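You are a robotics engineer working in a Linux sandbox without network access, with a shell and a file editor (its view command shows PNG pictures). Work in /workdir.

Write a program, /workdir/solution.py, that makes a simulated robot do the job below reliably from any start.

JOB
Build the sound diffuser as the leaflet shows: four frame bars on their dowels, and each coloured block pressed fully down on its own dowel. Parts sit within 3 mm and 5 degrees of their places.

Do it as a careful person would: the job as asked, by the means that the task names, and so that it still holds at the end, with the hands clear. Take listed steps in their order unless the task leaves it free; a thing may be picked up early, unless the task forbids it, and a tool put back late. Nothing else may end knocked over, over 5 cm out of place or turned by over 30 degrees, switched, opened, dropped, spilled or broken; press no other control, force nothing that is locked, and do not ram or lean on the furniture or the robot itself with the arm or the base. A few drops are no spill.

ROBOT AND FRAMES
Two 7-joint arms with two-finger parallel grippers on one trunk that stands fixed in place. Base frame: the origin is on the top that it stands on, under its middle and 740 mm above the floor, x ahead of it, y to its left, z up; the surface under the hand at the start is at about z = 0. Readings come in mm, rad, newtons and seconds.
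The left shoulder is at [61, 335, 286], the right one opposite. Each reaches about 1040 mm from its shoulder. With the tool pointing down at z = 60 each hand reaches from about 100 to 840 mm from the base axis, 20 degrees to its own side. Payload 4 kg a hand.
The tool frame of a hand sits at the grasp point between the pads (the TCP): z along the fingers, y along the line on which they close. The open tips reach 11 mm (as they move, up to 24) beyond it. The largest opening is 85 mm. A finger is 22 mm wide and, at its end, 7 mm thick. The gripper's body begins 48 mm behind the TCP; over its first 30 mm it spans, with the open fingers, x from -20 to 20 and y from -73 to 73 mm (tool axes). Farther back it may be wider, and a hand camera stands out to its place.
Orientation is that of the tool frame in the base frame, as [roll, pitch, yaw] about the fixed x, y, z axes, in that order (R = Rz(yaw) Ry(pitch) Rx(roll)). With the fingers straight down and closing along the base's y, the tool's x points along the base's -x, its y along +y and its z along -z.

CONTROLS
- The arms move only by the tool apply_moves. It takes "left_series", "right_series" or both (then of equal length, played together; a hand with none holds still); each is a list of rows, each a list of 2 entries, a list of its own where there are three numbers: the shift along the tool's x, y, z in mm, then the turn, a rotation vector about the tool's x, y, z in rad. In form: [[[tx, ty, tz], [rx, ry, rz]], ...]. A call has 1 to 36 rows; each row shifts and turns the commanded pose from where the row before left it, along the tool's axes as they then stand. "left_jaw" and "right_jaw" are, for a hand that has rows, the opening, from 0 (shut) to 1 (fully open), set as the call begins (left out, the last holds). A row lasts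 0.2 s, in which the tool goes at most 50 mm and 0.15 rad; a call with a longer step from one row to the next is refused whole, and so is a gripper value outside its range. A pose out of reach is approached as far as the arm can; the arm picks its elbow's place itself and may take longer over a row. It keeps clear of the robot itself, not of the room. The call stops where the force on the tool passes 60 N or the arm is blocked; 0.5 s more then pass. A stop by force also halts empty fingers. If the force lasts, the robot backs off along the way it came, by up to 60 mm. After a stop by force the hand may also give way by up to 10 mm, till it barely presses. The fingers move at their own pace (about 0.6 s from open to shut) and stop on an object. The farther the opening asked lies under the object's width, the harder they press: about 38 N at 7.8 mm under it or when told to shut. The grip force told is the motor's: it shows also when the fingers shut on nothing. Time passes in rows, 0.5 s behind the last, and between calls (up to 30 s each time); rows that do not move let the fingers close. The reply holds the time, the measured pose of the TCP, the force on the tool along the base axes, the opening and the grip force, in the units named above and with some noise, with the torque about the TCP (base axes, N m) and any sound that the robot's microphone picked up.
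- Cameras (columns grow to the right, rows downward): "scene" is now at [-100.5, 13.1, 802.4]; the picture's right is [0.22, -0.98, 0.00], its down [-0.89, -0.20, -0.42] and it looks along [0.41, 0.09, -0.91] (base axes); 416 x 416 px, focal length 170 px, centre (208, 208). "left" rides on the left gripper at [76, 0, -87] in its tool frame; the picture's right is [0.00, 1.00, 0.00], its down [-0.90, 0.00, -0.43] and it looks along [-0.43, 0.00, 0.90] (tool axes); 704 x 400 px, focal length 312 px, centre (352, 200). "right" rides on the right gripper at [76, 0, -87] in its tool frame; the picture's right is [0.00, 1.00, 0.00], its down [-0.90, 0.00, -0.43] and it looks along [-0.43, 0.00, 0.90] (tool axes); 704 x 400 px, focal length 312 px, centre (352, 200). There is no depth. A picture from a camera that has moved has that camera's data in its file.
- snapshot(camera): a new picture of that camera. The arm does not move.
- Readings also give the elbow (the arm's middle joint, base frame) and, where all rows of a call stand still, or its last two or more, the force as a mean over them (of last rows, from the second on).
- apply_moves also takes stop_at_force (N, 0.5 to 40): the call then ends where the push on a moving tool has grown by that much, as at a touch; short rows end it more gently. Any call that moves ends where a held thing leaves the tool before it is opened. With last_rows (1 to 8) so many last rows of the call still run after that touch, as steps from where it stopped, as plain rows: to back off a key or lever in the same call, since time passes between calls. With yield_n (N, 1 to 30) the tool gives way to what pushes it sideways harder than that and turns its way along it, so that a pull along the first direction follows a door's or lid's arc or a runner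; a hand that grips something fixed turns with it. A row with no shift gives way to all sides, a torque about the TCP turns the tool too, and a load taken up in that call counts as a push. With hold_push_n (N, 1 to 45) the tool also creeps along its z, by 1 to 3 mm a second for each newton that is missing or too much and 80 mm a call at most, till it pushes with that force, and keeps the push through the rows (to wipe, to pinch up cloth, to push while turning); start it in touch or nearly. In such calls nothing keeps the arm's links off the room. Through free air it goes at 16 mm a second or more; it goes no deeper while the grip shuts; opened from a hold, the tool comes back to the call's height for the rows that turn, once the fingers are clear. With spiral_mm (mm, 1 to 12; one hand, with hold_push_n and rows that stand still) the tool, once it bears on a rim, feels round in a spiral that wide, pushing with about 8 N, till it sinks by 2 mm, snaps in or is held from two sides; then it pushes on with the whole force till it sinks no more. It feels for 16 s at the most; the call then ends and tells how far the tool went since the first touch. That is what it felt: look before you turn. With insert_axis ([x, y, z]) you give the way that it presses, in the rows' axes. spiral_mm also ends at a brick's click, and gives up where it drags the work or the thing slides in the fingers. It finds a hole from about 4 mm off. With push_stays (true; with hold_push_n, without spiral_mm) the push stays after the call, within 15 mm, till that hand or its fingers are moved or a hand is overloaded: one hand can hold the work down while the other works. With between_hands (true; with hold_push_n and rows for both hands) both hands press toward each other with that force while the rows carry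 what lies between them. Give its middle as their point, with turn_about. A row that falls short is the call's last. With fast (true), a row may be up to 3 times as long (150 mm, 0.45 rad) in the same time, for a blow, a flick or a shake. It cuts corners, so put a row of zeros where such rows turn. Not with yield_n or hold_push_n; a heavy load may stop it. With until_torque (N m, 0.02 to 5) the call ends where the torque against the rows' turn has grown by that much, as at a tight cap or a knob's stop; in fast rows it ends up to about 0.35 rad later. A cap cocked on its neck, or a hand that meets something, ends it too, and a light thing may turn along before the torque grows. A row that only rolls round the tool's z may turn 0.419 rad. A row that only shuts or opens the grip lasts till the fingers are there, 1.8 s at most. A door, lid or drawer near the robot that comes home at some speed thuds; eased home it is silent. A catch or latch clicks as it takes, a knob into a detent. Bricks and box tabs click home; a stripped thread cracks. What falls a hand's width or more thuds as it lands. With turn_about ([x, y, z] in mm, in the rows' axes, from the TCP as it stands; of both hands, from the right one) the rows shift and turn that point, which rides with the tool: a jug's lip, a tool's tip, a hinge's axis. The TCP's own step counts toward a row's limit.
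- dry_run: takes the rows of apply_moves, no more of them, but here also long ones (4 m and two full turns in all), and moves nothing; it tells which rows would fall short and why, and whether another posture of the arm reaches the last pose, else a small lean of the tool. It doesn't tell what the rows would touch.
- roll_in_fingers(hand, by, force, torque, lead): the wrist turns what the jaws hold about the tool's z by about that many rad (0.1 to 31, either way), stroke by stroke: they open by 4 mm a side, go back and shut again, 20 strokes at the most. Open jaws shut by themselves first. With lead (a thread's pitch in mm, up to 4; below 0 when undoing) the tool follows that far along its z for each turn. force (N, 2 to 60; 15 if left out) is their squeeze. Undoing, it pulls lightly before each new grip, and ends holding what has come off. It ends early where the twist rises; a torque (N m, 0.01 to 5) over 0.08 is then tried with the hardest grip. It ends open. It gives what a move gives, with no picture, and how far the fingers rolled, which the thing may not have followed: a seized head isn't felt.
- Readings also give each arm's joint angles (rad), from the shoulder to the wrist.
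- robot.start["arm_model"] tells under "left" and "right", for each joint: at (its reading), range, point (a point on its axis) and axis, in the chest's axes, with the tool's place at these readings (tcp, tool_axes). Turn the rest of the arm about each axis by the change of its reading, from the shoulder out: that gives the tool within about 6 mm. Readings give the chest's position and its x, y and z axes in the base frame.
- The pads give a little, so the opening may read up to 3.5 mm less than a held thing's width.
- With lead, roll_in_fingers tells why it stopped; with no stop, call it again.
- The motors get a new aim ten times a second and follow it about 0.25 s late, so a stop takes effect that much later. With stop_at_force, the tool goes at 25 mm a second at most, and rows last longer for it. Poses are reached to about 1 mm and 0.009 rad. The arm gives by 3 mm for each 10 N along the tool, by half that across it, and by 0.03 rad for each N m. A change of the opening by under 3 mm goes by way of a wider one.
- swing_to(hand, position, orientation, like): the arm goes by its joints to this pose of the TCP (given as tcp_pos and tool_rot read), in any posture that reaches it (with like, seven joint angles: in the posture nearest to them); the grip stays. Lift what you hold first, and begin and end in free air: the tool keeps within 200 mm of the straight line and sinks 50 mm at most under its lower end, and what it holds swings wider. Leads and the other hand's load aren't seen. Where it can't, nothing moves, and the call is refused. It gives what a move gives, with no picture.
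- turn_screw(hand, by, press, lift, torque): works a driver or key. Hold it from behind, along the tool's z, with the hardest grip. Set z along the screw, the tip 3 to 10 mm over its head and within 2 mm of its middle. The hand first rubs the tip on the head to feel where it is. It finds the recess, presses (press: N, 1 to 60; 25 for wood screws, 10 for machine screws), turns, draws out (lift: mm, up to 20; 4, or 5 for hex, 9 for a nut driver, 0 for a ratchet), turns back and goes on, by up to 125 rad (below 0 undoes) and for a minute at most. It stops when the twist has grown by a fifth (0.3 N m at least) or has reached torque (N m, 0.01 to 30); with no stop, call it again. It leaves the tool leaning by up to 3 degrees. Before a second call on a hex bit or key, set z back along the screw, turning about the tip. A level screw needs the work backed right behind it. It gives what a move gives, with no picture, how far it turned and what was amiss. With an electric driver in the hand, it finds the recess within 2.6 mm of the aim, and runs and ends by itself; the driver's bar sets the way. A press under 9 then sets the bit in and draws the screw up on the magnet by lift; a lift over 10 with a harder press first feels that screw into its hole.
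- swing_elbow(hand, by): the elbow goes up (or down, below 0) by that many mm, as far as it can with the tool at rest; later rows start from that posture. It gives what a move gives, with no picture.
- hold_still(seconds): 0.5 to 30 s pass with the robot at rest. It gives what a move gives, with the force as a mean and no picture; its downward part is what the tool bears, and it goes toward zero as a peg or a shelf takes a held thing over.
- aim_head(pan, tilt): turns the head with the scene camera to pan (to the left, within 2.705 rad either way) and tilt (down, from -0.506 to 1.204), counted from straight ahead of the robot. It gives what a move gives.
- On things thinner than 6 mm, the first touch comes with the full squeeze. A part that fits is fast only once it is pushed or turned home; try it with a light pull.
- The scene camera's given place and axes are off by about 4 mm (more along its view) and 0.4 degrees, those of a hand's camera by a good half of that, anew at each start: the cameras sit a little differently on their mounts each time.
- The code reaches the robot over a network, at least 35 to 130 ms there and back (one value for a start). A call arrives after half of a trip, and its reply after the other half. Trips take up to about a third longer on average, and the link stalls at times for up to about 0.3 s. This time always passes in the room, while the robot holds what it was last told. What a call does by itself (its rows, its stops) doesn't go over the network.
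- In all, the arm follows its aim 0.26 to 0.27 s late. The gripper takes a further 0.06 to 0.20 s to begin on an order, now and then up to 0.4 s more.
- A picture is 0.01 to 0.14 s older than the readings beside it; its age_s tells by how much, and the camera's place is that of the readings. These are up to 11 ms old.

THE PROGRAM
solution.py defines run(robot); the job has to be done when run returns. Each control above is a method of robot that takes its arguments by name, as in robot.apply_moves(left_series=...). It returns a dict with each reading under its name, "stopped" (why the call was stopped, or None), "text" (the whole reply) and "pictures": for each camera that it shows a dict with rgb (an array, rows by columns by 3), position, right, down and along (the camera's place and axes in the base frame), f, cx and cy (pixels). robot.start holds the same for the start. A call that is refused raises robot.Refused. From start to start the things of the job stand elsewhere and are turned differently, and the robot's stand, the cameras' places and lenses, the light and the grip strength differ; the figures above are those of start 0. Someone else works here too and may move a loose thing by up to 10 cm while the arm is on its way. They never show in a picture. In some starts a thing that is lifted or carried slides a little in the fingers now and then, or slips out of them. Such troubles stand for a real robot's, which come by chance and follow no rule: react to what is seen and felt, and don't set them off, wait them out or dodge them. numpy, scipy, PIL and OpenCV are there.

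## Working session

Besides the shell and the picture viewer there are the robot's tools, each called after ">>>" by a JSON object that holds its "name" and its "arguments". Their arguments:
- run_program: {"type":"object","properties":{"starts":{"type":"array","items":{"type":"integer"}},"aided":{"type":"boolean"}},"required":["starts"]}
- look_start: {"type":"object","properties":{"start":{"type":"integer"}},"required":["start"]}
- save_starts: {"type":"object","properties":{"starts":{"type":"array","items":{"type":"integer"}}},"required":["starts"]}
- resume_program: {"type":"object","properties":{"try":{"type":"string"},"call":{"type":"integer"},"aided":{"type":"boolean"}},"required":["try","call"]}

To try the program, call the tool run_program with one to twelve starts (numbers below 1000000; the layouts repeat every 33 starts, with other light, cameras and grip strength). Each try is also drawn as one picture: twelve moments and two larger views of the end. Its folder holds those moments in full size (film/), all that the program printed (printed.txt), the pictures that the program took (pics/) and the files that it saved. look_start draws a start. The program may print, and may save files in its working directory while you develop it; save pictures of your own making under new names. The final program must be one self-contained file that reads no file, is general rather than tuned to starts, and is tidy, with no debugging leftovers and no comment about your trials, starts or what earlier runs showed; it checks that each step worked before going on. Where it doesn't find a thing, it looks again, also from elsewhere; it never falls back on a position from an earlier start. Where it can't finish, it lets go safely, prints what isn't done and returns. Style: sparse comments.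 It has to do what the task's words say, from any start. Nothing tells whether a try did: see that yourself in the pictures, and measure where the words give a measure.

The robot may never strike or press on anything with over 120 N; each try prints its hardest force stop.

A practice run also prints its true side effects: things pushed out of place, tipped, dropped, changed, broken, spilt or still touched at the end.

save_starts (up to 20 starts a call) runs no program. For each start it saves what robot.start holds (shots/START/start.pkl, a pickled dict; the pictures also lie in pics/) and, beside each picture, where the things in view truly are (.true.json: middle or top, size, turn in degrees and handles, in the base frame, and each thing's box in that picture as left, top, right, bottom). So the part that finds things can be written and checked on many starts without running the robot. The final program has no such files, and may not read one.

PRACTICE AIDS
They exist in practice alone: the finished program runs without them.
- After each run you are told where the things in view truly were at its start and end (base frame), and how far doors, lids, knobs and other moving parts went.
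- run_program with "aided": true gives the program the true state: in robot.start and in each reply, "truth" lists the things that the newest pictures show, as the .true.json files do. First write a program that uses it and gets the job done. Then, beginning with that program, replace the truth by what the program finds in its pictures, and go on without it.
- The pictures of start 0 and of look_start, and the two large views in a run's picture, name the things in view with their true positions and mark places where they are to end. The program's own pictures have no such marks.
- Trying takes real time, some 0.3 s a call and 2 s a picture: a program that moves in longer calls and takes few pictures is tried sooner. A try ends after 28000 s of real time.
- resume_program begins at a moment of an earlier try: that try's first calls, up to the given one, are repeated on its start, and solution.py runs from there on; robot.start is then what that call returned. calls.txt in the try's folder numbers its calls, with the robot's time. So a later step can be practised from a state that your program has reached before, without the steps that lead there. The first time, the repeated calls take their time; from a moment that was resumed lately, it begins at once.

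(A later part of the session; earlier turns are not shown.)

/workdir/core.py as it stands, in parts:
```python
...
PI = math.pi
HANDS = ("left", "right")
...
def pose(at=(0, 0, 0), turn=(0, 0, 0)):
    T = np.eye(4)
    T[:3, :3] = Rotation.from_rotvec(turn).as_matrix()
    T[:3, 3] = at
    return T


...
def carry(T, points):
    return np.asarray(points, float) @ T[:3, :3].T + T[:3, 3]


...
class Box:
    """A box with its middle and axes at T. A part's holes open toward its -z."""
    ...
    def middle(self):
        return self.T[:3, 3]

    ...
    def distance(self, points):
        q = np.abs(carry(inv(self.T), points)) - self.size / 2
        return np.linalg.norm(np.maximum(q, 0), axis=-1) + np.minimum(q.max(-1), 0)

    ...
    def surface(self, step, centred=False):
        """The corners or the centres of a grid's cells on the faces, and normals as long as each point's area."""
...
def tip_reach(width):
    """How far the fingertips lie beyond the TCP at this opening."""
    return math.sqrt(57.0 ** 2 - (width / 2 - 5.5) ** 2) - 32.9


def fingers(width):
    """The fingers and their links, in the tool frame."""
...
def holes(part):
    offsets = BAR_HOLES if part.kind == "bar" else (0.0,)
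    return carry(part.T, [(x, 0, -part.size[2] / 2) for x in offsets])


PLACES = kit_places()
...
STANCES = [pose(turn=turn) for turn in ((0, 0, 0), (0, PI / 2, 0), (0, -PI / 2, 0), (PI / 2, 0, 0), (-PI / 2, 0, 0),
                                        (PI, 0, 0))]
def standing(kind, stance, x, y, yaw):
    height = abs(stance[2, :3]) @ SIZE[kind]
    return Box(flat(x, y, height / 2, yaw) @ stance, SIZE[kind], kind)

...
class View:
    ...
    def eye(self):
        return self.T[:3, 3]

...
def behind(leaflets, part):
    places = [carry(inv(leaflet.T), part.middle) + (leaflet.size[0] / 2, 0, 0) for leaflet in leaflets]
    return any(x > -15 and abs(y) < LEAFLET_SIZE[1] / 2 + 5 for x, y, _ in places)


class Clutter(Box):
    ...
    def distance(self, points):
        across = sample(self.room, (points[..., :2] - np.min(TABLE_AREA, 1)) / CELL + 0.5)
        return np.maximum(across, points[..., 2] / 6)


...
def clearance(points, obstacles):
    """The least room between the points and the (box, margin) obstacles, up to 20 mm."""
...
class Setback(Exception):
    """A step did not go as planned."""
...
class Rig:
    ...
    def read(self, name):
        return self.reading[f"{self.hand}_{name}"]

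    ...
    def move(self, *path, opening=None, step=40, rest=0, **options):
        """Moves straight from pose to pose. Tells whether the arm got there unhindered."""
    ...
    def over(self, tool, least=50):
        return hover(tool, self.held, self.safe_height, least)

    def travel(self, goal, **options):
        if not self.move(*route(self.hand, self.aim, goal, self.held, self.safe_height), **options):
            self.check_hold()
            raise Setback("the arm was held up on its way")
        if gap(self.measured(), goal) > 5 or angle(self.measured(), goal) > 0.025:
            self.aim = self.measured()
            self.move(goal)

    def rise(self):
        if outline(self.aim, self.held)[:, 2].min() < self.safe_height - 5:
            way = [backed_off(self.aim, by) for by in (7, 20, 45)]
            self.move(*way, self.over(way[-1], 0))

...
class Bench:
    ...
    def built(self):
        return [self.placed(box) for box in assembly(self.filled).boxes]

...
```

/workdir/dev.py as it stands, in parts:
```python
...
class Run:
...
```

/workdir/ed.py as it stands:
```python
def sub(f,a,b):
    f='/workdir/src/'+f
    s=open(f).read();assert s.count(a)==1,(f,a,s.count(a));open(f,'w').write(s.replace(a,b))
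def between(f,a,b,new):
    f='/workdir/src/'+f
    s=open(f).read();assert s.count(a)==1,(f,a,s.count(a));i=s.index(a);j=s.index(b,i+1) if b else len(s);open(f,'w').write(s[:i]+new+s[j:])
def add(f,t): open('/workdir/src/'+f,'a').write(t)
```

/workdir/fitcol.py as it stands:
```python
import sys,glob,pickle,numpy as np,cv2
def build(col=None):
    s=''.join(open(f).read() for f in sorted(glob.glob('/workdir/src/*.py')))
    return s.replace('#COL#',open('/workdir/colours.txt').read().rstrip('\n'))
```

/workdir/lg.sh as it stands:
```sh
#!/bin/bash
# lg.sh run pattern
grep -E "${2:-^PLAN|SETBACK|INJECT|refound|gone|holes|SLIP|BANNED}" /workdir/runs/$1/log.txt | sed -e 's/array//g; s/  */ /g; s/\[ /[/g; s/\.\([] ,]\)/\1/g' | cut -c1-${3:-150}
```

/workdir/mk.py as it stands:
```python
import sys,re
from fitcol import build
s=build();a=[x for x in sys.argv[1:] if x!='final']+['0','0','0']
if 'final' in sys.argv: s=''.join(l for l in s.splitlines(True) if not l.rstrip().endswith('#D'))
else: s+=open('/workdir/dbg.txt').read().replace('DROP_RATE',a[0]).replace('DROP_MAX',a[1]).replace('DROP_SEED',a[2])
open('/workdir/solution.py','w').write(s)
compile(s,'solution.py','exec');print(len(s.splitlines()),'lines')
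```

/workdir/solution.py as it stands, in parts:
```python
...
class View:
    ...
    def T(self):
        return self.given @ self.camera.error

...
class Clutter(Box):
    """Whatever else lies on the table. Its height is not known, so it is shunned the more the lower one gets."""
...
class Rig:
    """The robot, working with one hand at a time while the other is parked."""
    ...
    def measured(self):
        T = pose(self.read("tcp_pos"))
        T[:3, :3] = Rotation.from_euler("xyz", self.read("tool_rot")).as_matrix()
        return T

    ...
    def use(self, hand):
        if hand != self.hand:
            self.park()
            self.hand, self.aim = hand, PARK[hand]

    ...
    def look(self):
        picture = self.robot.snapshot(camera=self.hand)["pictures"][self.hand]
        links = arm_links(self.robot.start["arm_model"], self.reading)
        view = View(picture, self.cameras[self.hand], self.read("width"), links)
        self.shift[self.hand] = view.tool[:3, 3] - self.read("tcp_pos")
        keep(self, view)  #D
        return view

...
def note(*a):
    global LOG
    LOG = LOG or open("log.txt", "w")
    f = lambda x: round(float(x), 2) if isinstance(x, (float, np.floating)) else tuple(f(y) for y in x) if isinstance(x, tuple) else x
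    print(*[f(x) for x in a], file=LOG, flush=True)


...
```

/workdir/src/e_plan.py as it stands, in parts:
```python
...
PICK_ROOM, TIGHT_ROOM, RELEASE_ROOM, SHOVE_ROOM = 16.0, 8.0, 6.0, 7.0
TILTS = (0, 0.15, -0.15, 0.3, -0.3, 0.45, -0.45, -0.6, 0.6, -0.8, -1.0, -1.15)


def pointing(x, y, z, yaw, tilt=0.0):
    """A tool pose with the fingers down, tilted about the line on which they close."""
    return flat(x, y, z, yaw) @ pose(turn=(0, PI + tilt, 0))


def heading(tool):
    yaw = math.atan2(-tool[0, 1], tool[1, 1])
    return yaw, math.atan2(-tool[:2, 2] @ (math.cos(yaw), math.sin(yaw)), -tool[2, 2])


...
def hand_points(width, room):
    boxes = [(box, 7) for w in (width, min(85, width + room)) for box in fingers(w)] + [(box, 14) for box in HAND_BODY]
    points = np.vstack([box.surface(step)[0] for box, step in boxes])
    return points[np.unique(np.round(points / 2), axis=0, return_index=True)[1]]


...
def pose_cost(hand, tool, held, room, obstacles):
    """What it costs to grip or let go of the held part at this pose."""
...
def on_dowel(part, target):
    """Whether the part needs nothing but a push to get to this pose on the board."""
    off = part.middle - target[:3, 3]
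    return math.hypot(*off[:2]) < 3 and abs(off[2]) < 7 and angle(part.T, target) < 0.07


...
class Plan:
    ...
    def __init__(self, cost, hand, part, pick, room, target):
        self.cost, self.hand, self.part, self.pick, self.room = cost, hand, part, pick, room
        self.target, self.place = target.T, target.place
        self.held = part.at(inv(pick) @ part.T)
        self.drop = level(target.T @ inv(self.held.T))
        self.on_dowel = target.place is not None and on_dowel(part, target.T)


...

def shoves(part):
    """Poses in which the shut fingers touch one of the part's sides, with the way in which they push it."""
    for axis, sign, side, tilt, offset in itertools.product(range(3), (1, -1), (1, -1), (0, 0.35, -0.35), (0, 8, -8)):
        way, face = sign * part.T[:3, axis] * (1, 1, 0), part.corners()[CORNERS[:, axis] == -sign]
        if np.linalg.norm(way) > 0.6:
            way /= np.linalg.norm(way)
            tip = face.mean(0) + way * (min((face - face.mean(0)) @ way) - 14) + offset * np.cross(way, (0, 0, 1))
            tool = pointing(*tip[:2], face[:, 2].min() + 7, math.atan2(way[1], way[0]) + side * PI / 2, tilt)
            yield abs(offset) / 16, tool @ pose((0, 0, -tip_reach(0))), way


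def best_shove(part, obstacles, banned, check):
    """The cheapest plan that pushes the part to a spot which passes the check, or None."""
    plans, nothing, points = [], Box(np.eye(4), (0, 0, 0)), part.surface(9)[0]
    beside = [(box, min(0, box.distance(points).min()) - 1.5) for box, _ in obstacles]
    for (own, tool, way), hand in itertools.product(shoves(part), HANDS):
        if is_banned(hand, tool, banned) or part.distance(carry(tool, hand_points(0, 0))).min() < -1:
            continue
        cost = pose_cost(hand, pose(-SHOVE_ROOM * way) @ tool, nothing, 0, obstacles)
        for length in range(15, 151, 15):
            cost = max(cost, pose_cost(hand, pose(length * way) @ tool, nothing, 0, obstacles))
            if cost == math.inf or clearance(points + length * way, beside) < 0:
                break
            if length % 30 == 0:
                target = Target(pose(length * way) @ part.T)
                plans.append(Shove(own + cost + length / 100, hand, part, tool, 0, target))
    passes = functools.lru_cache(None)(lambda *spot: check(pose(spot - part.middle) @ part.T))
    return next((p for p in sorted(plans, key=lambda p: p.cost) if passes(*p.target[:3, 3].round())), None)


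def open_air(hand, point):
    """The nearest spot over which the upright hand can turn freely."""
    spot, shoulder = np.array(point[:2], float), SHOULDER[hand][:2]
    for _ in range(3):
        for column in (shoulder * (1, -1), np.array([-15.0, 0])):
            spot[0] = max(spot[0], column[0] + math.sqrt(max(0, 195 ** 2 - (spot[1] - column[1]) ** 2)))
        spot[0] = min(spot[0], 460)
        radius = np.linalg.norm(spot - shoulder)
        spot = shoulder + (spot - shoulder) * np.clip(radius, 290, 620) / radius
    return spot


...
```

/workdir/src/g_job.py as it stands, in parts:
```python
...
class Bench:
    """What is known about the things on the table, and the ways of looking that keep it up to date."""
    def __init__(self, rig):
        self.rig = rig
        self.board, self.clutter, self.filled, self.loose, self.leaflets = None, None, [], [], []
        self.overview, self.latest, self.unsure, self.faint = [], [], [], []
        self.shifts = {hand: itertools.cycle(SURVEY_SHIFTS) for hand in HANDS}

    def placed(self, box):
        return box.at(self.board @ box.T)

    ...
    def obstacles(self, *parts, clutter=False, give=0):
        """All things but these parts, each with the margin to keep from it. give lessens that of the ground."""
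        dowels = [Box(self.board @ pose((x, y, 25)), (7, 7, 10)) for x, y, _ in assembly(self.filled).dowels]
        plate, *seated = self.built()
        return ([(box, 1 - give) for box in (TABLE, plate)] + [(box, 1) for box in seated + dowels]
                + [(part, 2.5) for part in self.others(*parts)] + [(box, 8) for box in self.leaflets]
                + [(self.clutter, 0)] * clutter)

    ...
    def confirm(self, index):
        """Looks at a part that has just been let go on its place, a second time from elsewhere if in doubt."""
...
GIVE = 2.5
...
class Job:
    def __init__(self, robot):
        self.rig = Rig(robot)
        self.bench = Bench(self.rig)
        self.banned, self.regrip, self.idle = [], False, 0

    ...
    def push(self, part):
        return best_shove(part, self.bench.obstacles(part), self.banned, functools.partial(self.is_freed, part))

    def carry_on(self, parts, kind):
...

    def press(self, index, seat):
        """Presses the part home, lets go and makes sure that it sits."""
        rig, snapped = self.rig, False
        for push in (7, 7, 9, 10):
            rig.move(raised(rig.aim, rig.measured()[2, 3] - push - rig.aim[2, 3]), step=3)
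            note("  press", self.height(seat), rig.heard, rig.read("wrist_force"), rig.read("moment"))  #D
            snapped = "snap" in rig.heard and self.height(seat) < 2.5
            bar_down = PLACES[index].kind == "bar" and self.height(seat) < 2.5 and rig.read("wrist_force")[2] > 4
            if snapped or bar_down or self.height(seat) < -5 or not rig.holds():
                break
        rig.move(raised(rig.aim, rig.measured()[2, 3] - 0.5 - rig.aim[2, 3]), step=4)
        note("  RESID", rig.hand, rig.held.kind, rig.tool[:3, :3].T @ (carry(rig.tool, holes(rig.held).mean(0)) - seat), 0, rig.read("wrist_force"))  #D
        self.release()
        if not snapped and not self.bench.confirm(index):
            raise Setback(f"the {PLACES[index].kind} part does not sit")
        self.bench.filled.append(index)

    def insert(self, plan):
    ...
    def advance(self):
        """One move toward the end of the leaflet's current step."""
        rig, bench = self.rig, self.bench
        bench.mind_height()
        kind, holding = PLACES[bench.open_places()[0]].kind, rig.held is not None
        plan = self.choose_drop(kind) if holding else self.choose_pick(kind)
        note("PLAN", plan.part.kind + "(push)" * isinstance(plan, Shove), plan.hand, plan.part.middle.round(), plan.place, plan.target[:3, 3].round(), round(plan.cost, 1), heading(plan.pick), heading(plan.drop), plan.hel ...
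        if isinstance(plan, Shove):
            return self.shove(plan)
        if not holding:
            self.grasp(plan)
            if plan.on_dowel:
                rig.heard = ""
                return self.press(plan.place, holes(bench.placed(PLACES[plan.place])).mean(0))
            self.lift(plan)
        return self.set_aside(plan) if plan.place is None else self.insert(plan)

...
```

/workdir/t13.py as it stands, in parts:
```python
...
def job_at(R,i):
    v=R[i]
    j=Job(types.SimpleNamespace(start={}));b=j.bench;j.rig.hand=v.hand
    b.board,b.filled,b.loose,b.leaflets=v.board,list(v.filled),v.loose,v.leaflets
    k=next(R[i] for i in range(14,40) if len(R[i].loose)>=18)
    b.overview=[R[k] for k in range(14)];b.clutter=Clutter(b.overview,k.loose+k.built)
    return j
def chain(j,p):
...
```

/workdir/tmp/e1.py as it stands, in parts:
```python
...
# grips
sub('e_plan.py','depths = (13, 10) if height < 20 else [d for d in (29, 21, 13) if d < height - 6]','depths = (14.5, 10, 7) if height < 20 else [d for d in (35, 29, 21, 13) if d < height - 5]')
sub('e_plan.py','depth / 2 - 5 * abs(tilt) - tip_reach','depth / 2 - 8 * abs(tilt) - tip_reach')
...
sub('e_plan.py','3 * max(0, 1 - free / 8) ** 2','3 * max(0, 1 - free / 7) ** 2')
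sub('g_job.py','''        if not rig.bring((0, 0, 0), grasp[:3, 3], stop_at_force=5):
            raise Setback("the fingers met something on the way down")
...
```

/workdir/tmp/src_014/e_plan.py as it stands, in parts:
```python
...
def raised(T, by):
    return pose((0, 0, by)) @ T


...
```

```bash
cd /workdir && cp -r src tmp/src_022 && cat > tmp/e.py <<'E'
import sys;sys.path.insert(0,'/workdir')
from ed import *
between('e_plan.py','def shoves(part):','def best_shove','''def shoves(part, board):
    """Poses in which the shut fingers touch the part, to push it square to a side or along an edge of the board."""
    points, corners = part.surface(4)[0] - part.middle, part.corners()
    for (own, frame), axis, sign in itertools.product(((0, part.T), (2, board)), range(3), (1, -1)):
        way = sign * frame[:3, axis] * (1, 1, 0)
        if np.linalg.norm(way) < 0.6:
            continue
        way /= np.linalg.norm(way)
        across, foot = np.cross(way, (0, 0, 1)), corners[np.argsort(corners @ way)[:4], 2].min()
        for side, tilt, offset in itertools.product((1, -1), (0, 0.35, -0.35), (0, 8, -8)):
            tip = part.middle + offset * across + way * (min(points[abs(points @ across - offset) < 14] @ way) - 14)
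            tool = pointing(*tip[:2], foot + 7, math.atan2(way[1], way[0]) + side * PI / 2, tilt)
            yield own + abs(offset) / 16, tool @ pose((0, 0, -tip_reach(0))), way


''')
sub('e_plan.py','def best_shove(part, obstacles, banned, check):','def best_shove(part, board, obstacles, banned, check):')
sub('e_plan.py','plans, nothing, points = [], Box(np.eye(4), (0, 0, 0)), part.surface(9)[0]','plans, points = [], part.surface(9)[0]')
sub('e_plan.py','itertools.product(shoves(part), HANDS)','itertools.product(shoves(part, board), HANDS)')
sub('e_plan.py','pose(-SHOVE_ROOM * way) @ tool, nothing,','pose(-SHOVE_ROOM * way) @ tool, NOTHING,')
sub('e_plan.py','pose(length * way) @ tool, nothing,','pose(length * way) @ tool, NOTHING,')
sub('e_plan.py','''-0.8, -1.0, -1.15)
''','''-0.8, -1.0, -1.15)
NOTHING = Box(np.eye(4), (0, 0, 0))
''')
sub('e_plan.py','''def open_air(hand, point):''','''def tip_height(tool):
    return carry(tool, hand_points(0, 0))[:, 2].min()


def best_touch(hand, near, spot, obstacles):
    """A pose like the given one in which the shut fingers bear on the spot from above, or None."""
    costs, tools = [], []
    for turn, tilt in itertools.product(np.arange(-3, 5) * PI / 4, (0, 0.3, -0.3, -0.6)):
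        tool = pointing(*spot, heading(near)[0] + turn, tilt) @ pose((0, 0, -tip_reach(0)))
        tools.append(raised(tool, spot[2] - tip_height(tool)))
        costs.append(0.3 * abs(turn) + pose_cost(hand, tools[-1], NOTHING, 0, obstacles))
    return tools[np.argmin(costs)] if min(costs) < math.inf else None


def open_air(hand, point):''')
sub('e_plan.py','''        self.on_dowel = target.place is not None and on_dowel(part, target.T)
''','''        self.needs_push_only = target.place is not None and part.kind != "bar" and on_dowel(part, target.T)
''')
sub('e_plan.py','''"""Whether the part needs nothing but a push to get to this pose on the board."""''','''"""Whether the part is already most of the way to this pose on the board."""''')
sub('g_job.py','"ON DOWEL" * int(plan.on_dowel)','"ON DOWEL" * int(plan.needs_push_only)')
sub('g_job.py','            if plan.on_dowel:','            if plan.needs_push_only:')
sub('g_job.py','''        return best_shove(part, self.bench.obstacles(part), self.banned, functools.partial(self.is_freed, part))
''','''        check = functools.partial(self.is_freed, part)
        return best_shove(part, self.bench.board, self.bench.obstacles(part), self.banned, check)
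''')
sub('g_job.py','''    def press(self, index, seat):
''','''    def lies_flat(self, place):
        """Presses on a bar over each of its dowels with the shut fingers. Tells whether it is down at both."""
        rig = self.rig
        for spot in holes(place) + (0, 0, place.size[2]):
            if (tool := best_touch(rig.hand, rig.aim, spot, self.bench.obstacles(give=GIVE))) is not None:
                rig.travel(rig.over(tool), opening=0)
                rig.move(raised(tool, 16))
                rig.move(raised(tool, -5), stop_at_force=8)
                height = tip_height(rig.tool) - spot[2]
                note("  felt", height, rig.read("wrist_force"), heading(tool))  #D
                rig.rise()
                if height > 3:
                    return False
        return True

    def press(self, index, seat):
''')
sub('g_job.py','''        rig, snapped = self.rig, False
        for push''','''        rig, bench, kind, snapped = self.rig, self.bench, PLACES[index].kind, False
        for push''')
sub('g_job.py','bar_down = PLACES[index].kind == "bar" and','bar_down = kind == "bar" and')
sub('g_job.py','''        if not snapped and not self.bench.confirm(index):
            raise Setback(f"the {PLACES[index].kind} part does not sit")
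        self.bench.filled.append(index)
''','''        if not (snapped or bench.confirm(index)) or kind == "bar" and not self.lies_flat(bench.placed(PLACES[index])):
            raise Setback(f"the {kind} part does not sit")
        bench.filled.append(index)
''')
E
python tmp/e.py && python mk.py && cat > t32.py <<'E'
from t13 import *
R=Run('022_start26');j=job_at(R,78);b=j.bench
p=[q for q in b.loose if q.kind=='white'][0]
chain(j,p)
R=Run('022_start12');j=job_at(R,46);b=j.bench;v=R[46]
for i in range(4):
  for h in HANDS:
    t=time.time();place=b.placed(PLACES[i])
    print(i,h,[None if (T:=best_touch(h,v.tool,s,b.obstacles(give=GIVE))) is None else np.round(heading(T),2) for s in holes(place)+(0,0,18)],round(time.time()-t,1))
E
python t32.py; cat runs/022_start12/calls.txt | awk '$0~/29[0-4]\./' | cut -c1-160 | head; grep -n "" runs/022_start26/calls.txt | sed -n '1,3p' | cut -c1-200; grep -B3 -m1 "SETBACK no white" runs/022_start26/log.txt | cut -c1-120;  grep -B25 -m1 "SETBACK no white" runs/022_start26/log.txt | grep " mv " | tail -2 | cut -c1-100
```

```text
1909 lines
white [197. 139.  18.] 0.68 push-l1>1(4.9) r1>1(3.7) l1>0(10.1) r0>0(5.4) 33
0 left [array([-1.62, -0.3 ]), None] 0.1
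0 right [array([-1.62, -0.3 ]), array([-1.62, -0.3 ])] 0.1
1 left [array([-2.4, -0.3]), array([-2.4, -0. ])] 0.1
1 right [array([-1.62,  0.3 ]), array([-2.4, -0. ])] 0.1
2 left [None, array([-1.62, -0.3 ])] 0.0
2 right [array([-1.62,  0.3 ]), array([-1.62,  0.3 ])] 0.1
3 left [array([ 3.1, -0.3]), array([ 3.1, -0.3])] 0.0
3 right [array([ 3.1, -0.3]), array([ 3.1, -0.3])] 0.1
164 290.6 s apply_moves
165 292.3 s apply_moves
166 292.5 s snapshot
167 293.2 s dry_run
664 1292.0 s apply_moves
665 1292.2 s snapshot
1:1 1.2 s apply_moves
2:2 2.7 s apply_moves
3:3 9.9 s swing_to
  RESID right white [-0.01 -0.23 -0.83] 0 [-2.2, -0.5, 3.4]
      mv 519.0 r [260.7  86.3  58. ] e [ 0.2 -0.  -0.6] [-3.  2. -3.] F [0.4, 0.1, -0.3] w 42.0 q3 -0.77  
      mv 520.7 r [260.7  86.3 166.1] e [-1.3  0.5 -0.4] [-2. -0. -4.] F [-0.3, 0.4, -0.4] w 42.0 q3 -0.89  
SETBACK no white part can be taken
      mv 519.0 r [260.7  86.3  58. ] e [ 0.2 -0.  -0.6] [-3.  2. -3.] F [0.4, 0.1, -0.3] w 42.0 q3 -
      mv 520.7 r [260.7  86.3 166.1] e [-1.3  0.5 -0.4] [-2. -0. -4.] F [-0.3, 0.4, -0.4] w 42.0 q3 
```

```bash
cd /workdir && cat > tmp/e.py <<'E'
import sys;sys.path.insert(0,'/workdir')
from ed import *
between('e_plan.py','def best_touch(','def open_air','''def best_touch(spot, yaw, obstacles, hand_costs):
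    """A hand and a pose, with about this yaw, in which its shut fingers bear on the spot from above, or None."""
    best, bound = None, math.inf
    for turn, tilt in itertools.product(np.arange(-3, 5) * PI / 4, (0, 0.3, -0.3, -0.6)):
        tool = pointing(*spot, yaw + turn, tilt) @ pose((0, 0, -tip_reach(0)))
        tool = raised(tool, spot[2] - tip_height(tool))
        for hand, extra in hand_costs.items():
            if (cost := extra + 0.3 * abs(turn) + pose_cost(hand, tool, NOTHING, 0, obstacles)) < bound:
                best, bound = (hand, tool), cost
    return best


''')
sub('g_job.py','''            if (tool := best_touch(rig.hand, rig.aim, spot, self.bench.obstacles(give=GIVE))) is not None:
''','''            costs = {hand: 4 * (hand != rig.hand) for hand in HANDS}
            if touch := best_touch(spot, heading(rig.aim)[0], self.bench.obstacles(give=GIVE), costs):
                hand, tool = touch
                rig.use(hand)
''')
sub('g_job.py','note("  felt", height,','note("  felt", hand, height,')
E
python tmp/e.py && cat > mkres.py <<'E'
# mkres.py RUN PIC [extra code]: debug build that takes the bench's state from a picture of an earlier try
from t13 import *
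import base64,zlib,os
os.system('python mk.py')
R=Run(sys.argv[1]);i=int(sys.argv[2]);j=job_at(R,i);b=j.bench;d=R.D['views'][i]
st=dict(d['state'],hand=d['hand'],model=R.D['model'],cams=R.D['cams'],room=b.clutter.room.astype(np.float16))
blob=base64.b64encode(zlib.compress(pickle.dumps(st))).decode()
extra=sys.argv[3] if len(sys.argv)>3 else 'pass'
open('solution.py','a').write(f'''

import base64, zlib
ST = pickle.loads(zlib.decompress(base64.b64decode("{blob}")))
def _survey(b):
    rig = b.rig
    rig.robot.start["arm_model"] = ST["model"]
    rig.hand = ST["hand"]; rig.aim = rig.measured()
    for h, (e, t) in ST["cams"].items(): rig.cameras[h].error, rig.cameras[h].table = e, t
    b.board, b.filled = ST["board"], ST["filled"]
    b.loose, b.leaflets = [Box(*x) for x in ST["loose"]], [Box(*x) for x in ST["leaflets"]]
    b.clutter = Clutter.__new__(Clutter); Box.__init__(b.clutter, pose(), (4000, 4000, 100)); b.clutter.room = ST["room"].astype(np.float32)
    b.latest = [rig.look()]
    import sys
    job = sys._getframe(1).f_locals["self"]
    {extra}
Bench.survey = _survey
Rig.begin = lambda self: None
''')
E
python mkres.py 022_start12 46 'ok = job.lies_flat(b.placed(PLACES[1])); print("flat", ok); b.look_again(rig.tool[:3, 3]); b.open_places = lambda: [i for i in range(4) if i not in b.filled]' && python - <<'E'
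import sys;sys.path.insert(0,'/workdir')
from t13 import *
R=Run('022_start12');j=job_at(R,46);b=j.bench;v=R[46];print(b.filled)
for i in range(4):
  for h in HANDS:
    place=b.placed(PLACES[i])
    print(i,h,[T and (T[0],np.round(heading(T[1]),2)) for s in holes(place)+(0,0,18) for T in [best_touch(s,heading(v.tool)[0],b.obstacles(give=GIVE),{k:4*(k!=h) for k in HANDS})]])
E
grep -E " 52[01]\.| 519\." runs/022_start26/calls.txt
```

```text
1914 lines
[2, 0, 3]
0 left [('left', array([-1.62, -0.3 ])), ('right', array([-1.62, -0.3 ]))]
0 right [('right', array([-1.62, -0.3 ])), ('right', array([-1.62, -0.3 ]))]
1 left [('left', array([-2.4, -0.3])), ('left', array([-2.4, -0. ]))]
1 right [('right', array([-1.62,  0.3 ])), ('right', array([-2.4, -0. ]))]
2 left [('right', array([-1.62,  0.3 ])), ('left', array([-1.62, -0.3 ]))]
2 right [('right', array([-1.62,  0.3 ])), ('right', array([-1.62,  0.3 ]))]
3 left [('left', array([ 3.1, -0.3])), ('left', array([ 3.1, -0.3]))]
3 right [('right', array([ 3.1, -0.3])), ('right', array([ 3.1, -0.3]))]
285 519.0 s apply_moves
286 520.7 s apply_moves
```

>>> {"name": "resume_program", "arguments": {"try": "022_start12", "call": 165}}

```text
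start 12: the program ran to its end; ended at 416 s after 60 calls; force stops 0; side effects: none; picture: runs/023_start12/film.png
truly, at the start (base frame, mm): diffuser back board middle [286.0, 172.0, 15.0], turned 178.0 degrees; frame bar middle [313.0, 484.0, 9.0], turned -172.0 degrees; frame bar middle [337.0, -88.0, 9.0], turned -178.0 degrees; frame bar middle [339.0, 550.0, 9.0], turned 169.0 degrees; frame bar middle [310.0, -141.0, 9.0], turned 174.0 degrees; white block middle [231.0, 364.0, 18.0], turned 5.0 degrees; white block middle [434.0, 219.0, 18.0], turned 87.0 degrees; orange block middle [364.0, 29.0, 30.0], turned -55.0 degrees; orange block middle [413.0, 411.0, 30.0], turned -51.0 degrees; orange block middle [116.0, -11.0, 30.0], turned 20.0 degrees; orange block middle [361.0, 319.0, 30.0], turned 55.0 degrees; teal block middle [136.0, 121.0, 43.0], turned -122.0 degrees; teal block middle [449.0, 478.0, 43.0], turned -109.0 degrees; teal block middle [448.0, 30.0, 43.0], turned 136.0 degrees; teal block middle [432.0, 278.0, 43.0], turned 5.0 degrees; black block middle [434.0, 135.0, 55.0], turned 28.0 degrees
truly, at the end (base frame, mm): diffuser back board middle [286.0, 172.0, 15.0], turned 178.0 degrees; frame bar middle [371.0, 179.0, 29.0], turned -92.0 degrees; frame bar middle [280.0, 257.0, 29.0], turned 178.0 degrees; frame bar middle [201.0, 166.0, 29.0], turned 88.0 degrees; frame bar middle [292.0, 88.0, 29.0], turned -2.0 degrees; white block middle [231.0, 364.0, 18.0], turned 5.0 degrees; white block middle [434.0, 219.0, 18.0], turned 87.0 degrees; orange block middle [364.0, 29.0, 30.0], turned -55.0 degrees; orange block middle [413.0, 411.0, 30.0], turned -51.0 degrees; orange block middle [116.0,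 -11.0, 30.0], turned 20.0 degrees; orange block middle [361.0, 319.0, 30.0], turned 55.0 degrees; teal block middle [136.0, 121.0, 43.0], turned -122.0 degrees; teal block middle [449.0, 478.0, 43.0], turned -109.0 degrees; teal block middle [448.0, 30.0, 43.0], turned 136.0 degrees; teal block middle [432.0, 278.0, 43.0], turned 5.0 degrees; black block middle [434.0, 135.0, 55.0], turned 28.0 degrees
flat True
All parts are fitted.
```

```bash
cd /workdir && sed 's/  */ /g' runs/023_start12/log.txt | cut -c1-150 | grep -vE "^ pic" | head -24; ./lg.sh 023_start12 'PLAN|felt|press|seated|refound|SETBACK|tap|down'
```

```text
 mv 295.6 l [377.1 239.1 166.9] e [ 1.5 -0.2 0.7] [-2. 3. -1.] F [-0.6, 0.0, -0.6] w 0.0 q3 0.27 
 mv 296.9 l [377.1 239.1 80. ] e [0.7 0.4 0.4] [-3. 5. -2.] F [-0.2, 0.5, 0.1] w 0.0 q3 0.22 
 mv 298.6 l [377.1 239.1 59. ] e [0.6 0.6 5. ] [-2. 1. -0.] F [0.4, 0.2, 0.9] w 0.0 q3 0.2 stopped in row 1 (left hand): the force on the tool changed
 felt left -0.43 [0.4, 0.2, 0.9] (-2.4, -0.3)
 mv 300.4 l [377.1 239.1 166.9] e [ 0.8 0.5 -0.5] [-2. 1. -0.] F [0.2, -0.2, -0.1] w 0.0 q3 0.26 
 mv 303.2 l [368. 125. 164.7] e [ 0.4 -0.3 -0.2] [3. 5. 1.] F [0.2, 0.2, -0.2] w 0.0 q3 0.22 
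 mv 304.5 l [368. 125. 77.8] e [ 1.2 0.8 -0.4] [3. 5. 1.] F [0.0, -0.1, 0.1] w 0.0 q3 0.18 
 mv 306.2 l [368. 125. 56.8] e [0.5 0.8 4.9] [3. 5. 1.] F [-0.6, 0.7, 1.3] w 0.0 q3 0.17 stopped in row 1 (left hand): the force on the tool changed b
 felt left -0.6 [-0.6, 0.7, 1.3] (-2.4, -0.0)
 mv 308.0 l [368. 125. 164.7] e [ 1.1 -0. -0.7] [-0. 3. 1.] F [-0.1, -0.3, 0.9] w 0.0 q3 0.23 
 mv 313.7 l [368.1 124.9 290. ] e [ 1.3 -0.1 -0.4] [-2. 1. 2.] F [-0.2, -0.2, 0.2] w 85.2 q3 -0.3 
 mv 318.2 l [368.1 124.9 290. ] e [ 1.5 -0.1 -1.2] [ 1. 4. -1.] F [0.6, 0.0, 0.4] w 85.2 q3 -0.1 
 mv 322.6 l [368.1 124.9 290. ] e [ 0.9 -0.1 -0.8] [-5. 2. 1.] F [0.5, -0.6, 0.3] w 85.2 q3 0.09 
update board [284.96 173.11] 178.0 0.9 1276
refound [('bar', array([370., 179., 30.]), array([ 0., 0., -1.]), np.float64(0.82))] {'bar': 1}
 holes bar [-1. -0. 0. 1.] [0. 0.04 0.04 0.04] [3.99 0. 0. 0. ]
 mv 328.4 l [460. 178.6 162. ] e [ 1. -0.5 -0.6] [1. 1. 1.] F [-0.7, 0.1, -0.2] w 85.2 q3 0.11 
 holes bar [-1. 0.01 -0.01 1. ] [0. 0.04 0.01 0.04] [5.86 0. 1.23 0. ]
 mv 334.7 l [326.3 215.3 162. ] e [ 0.6 0.1 -0.2] [-2. 1. -2.] F [0.0, -0.3, 0.0] w 85.2 q3 -0.67 
 holes bar [-1. 0. -0. 1.] [0. 0.02 0.01 0.04] [8.39 1.13 1.22 0. ]
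PLAN bar left [370. 179. 29.] 1 [370. 179. 29.] 4.2 (-1.6, -0.45) (-1.61, -0.45) [12.68 0. 17.21] 16.0 
 mv 345.4 l [369.3 174.6 167.4] e [ 1. -0. -1.2] [-1. 2. -3.] F [0.2, 0.8, -0.6] w 34.2 q3 -0.23 
 part [ 0.05 0. -0.53] 0.2 0.98
 mv 347.5 l [369.3 174.6 94.6] e [ 2.2 -0.3 -0.5] [ 0. 2. -7.] F [0.8, 0.1, -0.4] w 34.2 q3 -0.29 
 felt left -0.43 [0.4, 0.2, 0.9] (-2.4, -0.3)
 felt left -0.6 [-0.6, 0.7, 1.3] (-2.4, -0.0)
refound [('bar', ([370, 179, 30]), ([0, 0, -1]), np.float64(0.82))] {'bar': 1}
PLAN bar left [370 179 29] 1 [370 179 29] 4.2 (-1.6, -0.45) (-1.61, -0.45) [12.68 0 17.21] 16.0 
 down 3.48 [1.8, -0.2, 0.6]
 press 0.15 [-0.4, 0.5, 10.1] [-0.16, 0.08, 0.02]
 seated 1 [-0.39 -0.51 -0.99] 1.86 0.99 0.97 68
 felt left 0.54 [-0.7, 0.4, 1.4] (-2.39, -0.3)
 felt left 0.42 [-0.6, 0.4, 0.5] (-2.39, -0.0)
 seated 2 [0 -0.61 1.78] 2.74 0.92 0.72 282
 seated 0 [-0.4 -0.63 0.51] 1.42 0.93 0.9 247
 seated 3 [-0.01 0.06 0.73] 0.82 0.97 0.95 260
 seated 1 [0.32 -0.24 0.45] 0.8 0.99 0.99 250
```

```bash
cd /workdir && sed -n '286,289p' runs/022_start26/calls.txt; python mkres.py 022_start26 75 'b.open_places = lambda: [i for i in range(7) if i not in b.filled]'
```

```text
286 520.7 s apply_moves
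287 528.6 s apply_moves
288 528.7 s snapshot
289 532.9 s apply_moves
1914 lines
```

>>> {"name": "resume_program", "arguments": {"try": "022_start26", "call": 286}}

```text
start 26: the program ran to its end; ended at 726 s after 96 calls; force stops 0; side effects: none; picture: runs/024_start26/film.png
truly, at the start (base frame, mm): diffuser back board middle [316.0, 96.0, 15.0], turned -99.0 degrees; frame bar middle [294.0, 411.0, 9.0], turned 178.0 degrees; frame bar middle [389.0, -113.0, 9.0], turned 0.0 degrees; frame bar middle [460.0, 363.0, 9.0], turned 97.0 degrees; frame bar middle [258.0, -172.0, 9.0], turned 175.0 degrees; white block middle [149.0, 60.0, 18.0], turned 4.0 degrees; white block middle [473.0, 232.0, 18.0], turned 133.0 degrees; orange block middle [232.0, -82.0, 30.0], turned -109.0 degrees; orange block middle [362.0, 359.0, 30.0], turned 92.0 degrees; orange block middle [166.0, -29.0, 30.0], turned -153.0 degrees; orange block middle [412.0, 521.0, 30.0], turned -82.0 degrees; teal block middle [441.0, -65.0, 43.0], turned 13.0 degrees; teal block middle [406.0, 288.0, 43.0], turned -95.0 degrees; teal block middle [132.0, 246.0, 43.0], turned 61.0 degrees; teal block middle [187.0, 336.0, 43.0], turned -48.0 degrees; black block middle [140.0, 174.0, 55.0], turned -27.0 degrees
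truly, at the end (base frame, mm): diffuser back board middle [316.0, 96.0, 15.0], turned -99.0 degrees; frame bar middle [401.0, 91.0, 29.0], turned 81.0 degrees; frame bar middle [311.0, 12.0, 29.0], turned -9.0 degrees; frame bar middle [231.0, 101.0, 29.0], turned 81.0 degrees; frame bar middle [321.0, 181.0, 29.0], turned 171.0 degrees; white block middle [344.0, 149.0, 38.0], turned 171.0 degrees; white block middle [362.0, 31.0, 38.0], turned -9.0 degrees; white block middle [258.0, 87.0, 38.0], turned -99.0 degrees; orange block middle [232.0, -82.0, 30.0], turned -109.0 degrees; orange block middle [362.0, 359.0, 30.0], turned 92.0 degrees; orange block middle [166.0, -29.0, 30.0], turned -153.0 degrees; orange block middle [412.0, 521.0, 30.0], turned -82.0 degrees; teal block middle [441.0, -65.0, 43.0], turned 13.0 degrees; teal block middle [406.0, 288.0, 43.0], turned -95.0 degrees; teal block middle [132.0, 246.0, 43.0], turned 61.0 degrees; teal block middle [187.0, 336.0, 43.0], turned -48.0 degrees
white is not where it was; All parts are fitted.
```

```bash
cd /workdir; nproc; ./lg.sh 024_start26 'PLAN|refound|SETBACK|gone' 130; cat > t34.py <<'E'
from t13 import *
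R=Run(sys.argv[1]);j=job_at(R,int(sys.argv[2]));rng=np.random.default_rng(int(sys.argv[5]));kind=sys.argv[3];b=j.bench
p=[q for q in b.loose if q.kind==kind][0]
b.loose=[q for q in b.loose if q.kind!=kind or q is p];plate=b.built()[0]
for trial in range(int(sys.argv[4])):
    while True:
        q=standing(kind,STANCES[rng.choice([0,3,4,5] if kind=='bar' else [0,1,2,3,4,5])],*(plate.middle[:2]+rng.uniform(-200,200,2)),rng.uniform(0,6.3))
        pts=q.surface(6)[0]
        if 0<plate.distance(pts).min()<10 and clearance(pts,b.obstacles(p)[1:])>-1 and b.clutter.distance(q.corners()).min()>0 and not behind(b.leaflets,q):break
    p.T=q.T;chain(j,p)
E
(timeout 560 python t34.py 022_start26 78 white 10 1 > tmp/a1.txt &  timeout 560 python t34.py 022_start26 78 orange 10 2 > tmp/a2.txt & timeout 560 python t34.py 022_start12 135 black 10 3 > tmp/a3.txt & timeout 560 python t34.py 022_start12 40 bar 10 4 > tmp/a4.txt & wait); cat tmp/a[1-4].txt
```

```text
2
PLAN white(push) left [198 139 18] None [208 198 18] 5.2 (2.98, -0.35) (2.98, -0.35) [3.65 -39.35 10.51] 0 
refound [] {}
PLAN white right [205 198 17] None [367 -154 18] 6.4 (-2.58, 0.0) (1.57, -0.0) [0 0 19.82] 8.0 
PLAN white right [367 -153 18] None [484 -160 18] 18.2 (-3.14, -0.8) (-0.79, 0.77) [8.25 0 30.62] 8.0 
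SETBACK the white part is not where it was
gone white [483.68 -160.19 17.5 ] 0.28
refound [('white', ([494, -170, 18]), ([0, 0, 1]), np.float64(0.82))] {'white': 1}
PLAN white right [494 -171 18] 4 [362 33 37] 5.2 (-0.78, 0.0) (2.98, -0.0) [0 0 27.21] 16.0 
white [214. 204.  18.] 1.33 r2>2(5.2) l2>1(6.0) l1>0(10.0) r0>0(5.4) 47
white [432. 201.  18.] -2.52 r2>2(0.7) l2>1(11.3) l1>0(10.0) r0>0(5.4) 36
white [409. -28.  18.] 2.47 r1>1(6.8) l1>0(10.1) r0>0(5.4) 28
white [390. -41.  18.] 2.43 r0>0(7.9) 1
white [186.  91.  18.] 2.37 r1>1(2.4) l1>0(10.3) r0>0(5.4) 41
white [382. -39.  18.] 2.78 teal-r0>0(0.0) r0>0(7.6) 14
white [182.  21.  18.] -2.93 r0>0(11.8) 1
white [209. 187.  18.] 3.05 r1>1(2.2) r1>0(12.5) r0>0(5.2) 15
white [431.  41.  18.] -2.87 r2>2(2.6) l2>1(11.3) l1>0(10.0) r0>0(5.4) 27
white [196. 150.  18.] -1.12 r2>2(5.0) l2>1(6.0) l1>0(10.0) r0>0(5.4) 19
orange [335. 214.  30.] 2.56 l2>1(11.3) l1>0(3.9) l0>0(0.5) 29
orange [198.  -0.  30.] 2.93 r0>0(0.1) 4
orange [177.  53.  18.] -2.7 l1>0(12.5) l0>0(0.4) 11
orange [387. -51.  18.] -2.45 teal-r0>0(0.3) r1>0(4.3) l0>0(0.5) 31
orange [173.  18.  18.] 2.3 r1>1(0.4) r1>0(4.4) l0>0(0.6) 30
orange [197. 219.  18.] -2.39 r1>0(6.7) r0>0(0.3) 11
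orange [197. -14.  18.] -1.21 l1>0(10.5) l0>0(0.4) 12
orange [452. 174.  18.] -3.0 r1>1(0.5) l1>0(6.0) l0>0(0.5) 36
orange [204. 217.  18.] -1.17 r1>1(4.8) l1>0(5.9) l0>0(0.4) 24
orange [444. 145.  30.] -0.31 l2>1(8.4) l1>0(4.0) l0>0(0.4) 19
black [168. 269.  18.] 2.45 l1>0(7.6) l0>0(0.2) 3
black [301. 325.  18.] 0.33 l1>0(3.8) l0>0(0.2) 4
black [429. 229.  18.] -2.23 l1>1(0.3) l1>0(3.6) l0>0(0.2) 18
black [165. 213.  55.] 3.06 l2>1(5.1) l1>0(3.4) l0>0(0.2) 27
black [362. 325.  18.] 1.46 l1>0(3.6) l0>0(0.2) 5
black [321.  55.  55.] -2.92 r2>1(5.0) l1>0(3.6) l0>0(0.2) 32
black [193. 306.  18.] 0.93 l1>0(3.6) l0>0(0.2) 2
black [346.  20.  18.] -3.14 l1>1(0.1) l1>0(3.6) l0>0(0.2) 20
black [236. 292.  18.] -0.11 push-r1>1(0.9) r1>1(1.5) l1>0(3.6) l0>0(0.2) 40
black [371. 288.  55.] 0.09 l0>0(0.2) 0
bar [207. 295.   9.] 0.68 r0>0(4.7) 2
bar [152. 308.   9.] 1.88 r2>1(7.8) l1>0(12.2) r0>0(3.2) 38
bar [215.  50.   9.] -0.58 r2>1(8.8) l1>0(10.6) r0>0(3.2) 41
bar [402.  96.   9.] 1.69 push-r2>2(3.6) r2>1(13.6) l1>0(12.6) r0>0(3.2) 87
bar [123. 330.   9.] -0.6 r2>1(7.2) l1>0(12.2) r0>0(3.2) 26
bar [418.   2.   9.] 2.14 r2>1(6.7) l1>0(12.2) r0>0(3.2) 25
bar [171. 262.   9.] -2.26 r0>0(5.3) 1
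bar [132.  81.   9.] -0.2 l0>0(4.4) 1
bar [320.  61.   9.] -3.07 teal-l0>0(0.0) orange-l0>0(0.1) push-l2>2(2.7) l2>2(11.8) l2>1(5.2) r1>0(12.6) l0>0(3.4) 151
bar [181.  -3.   9.] 1.56 l2>1(5.5) r1>0(12.6) r0>0(3.2) 11
```

```bash
cd /workdir && python mk.py 0.22 5 123
```

```text
1914 lines
```

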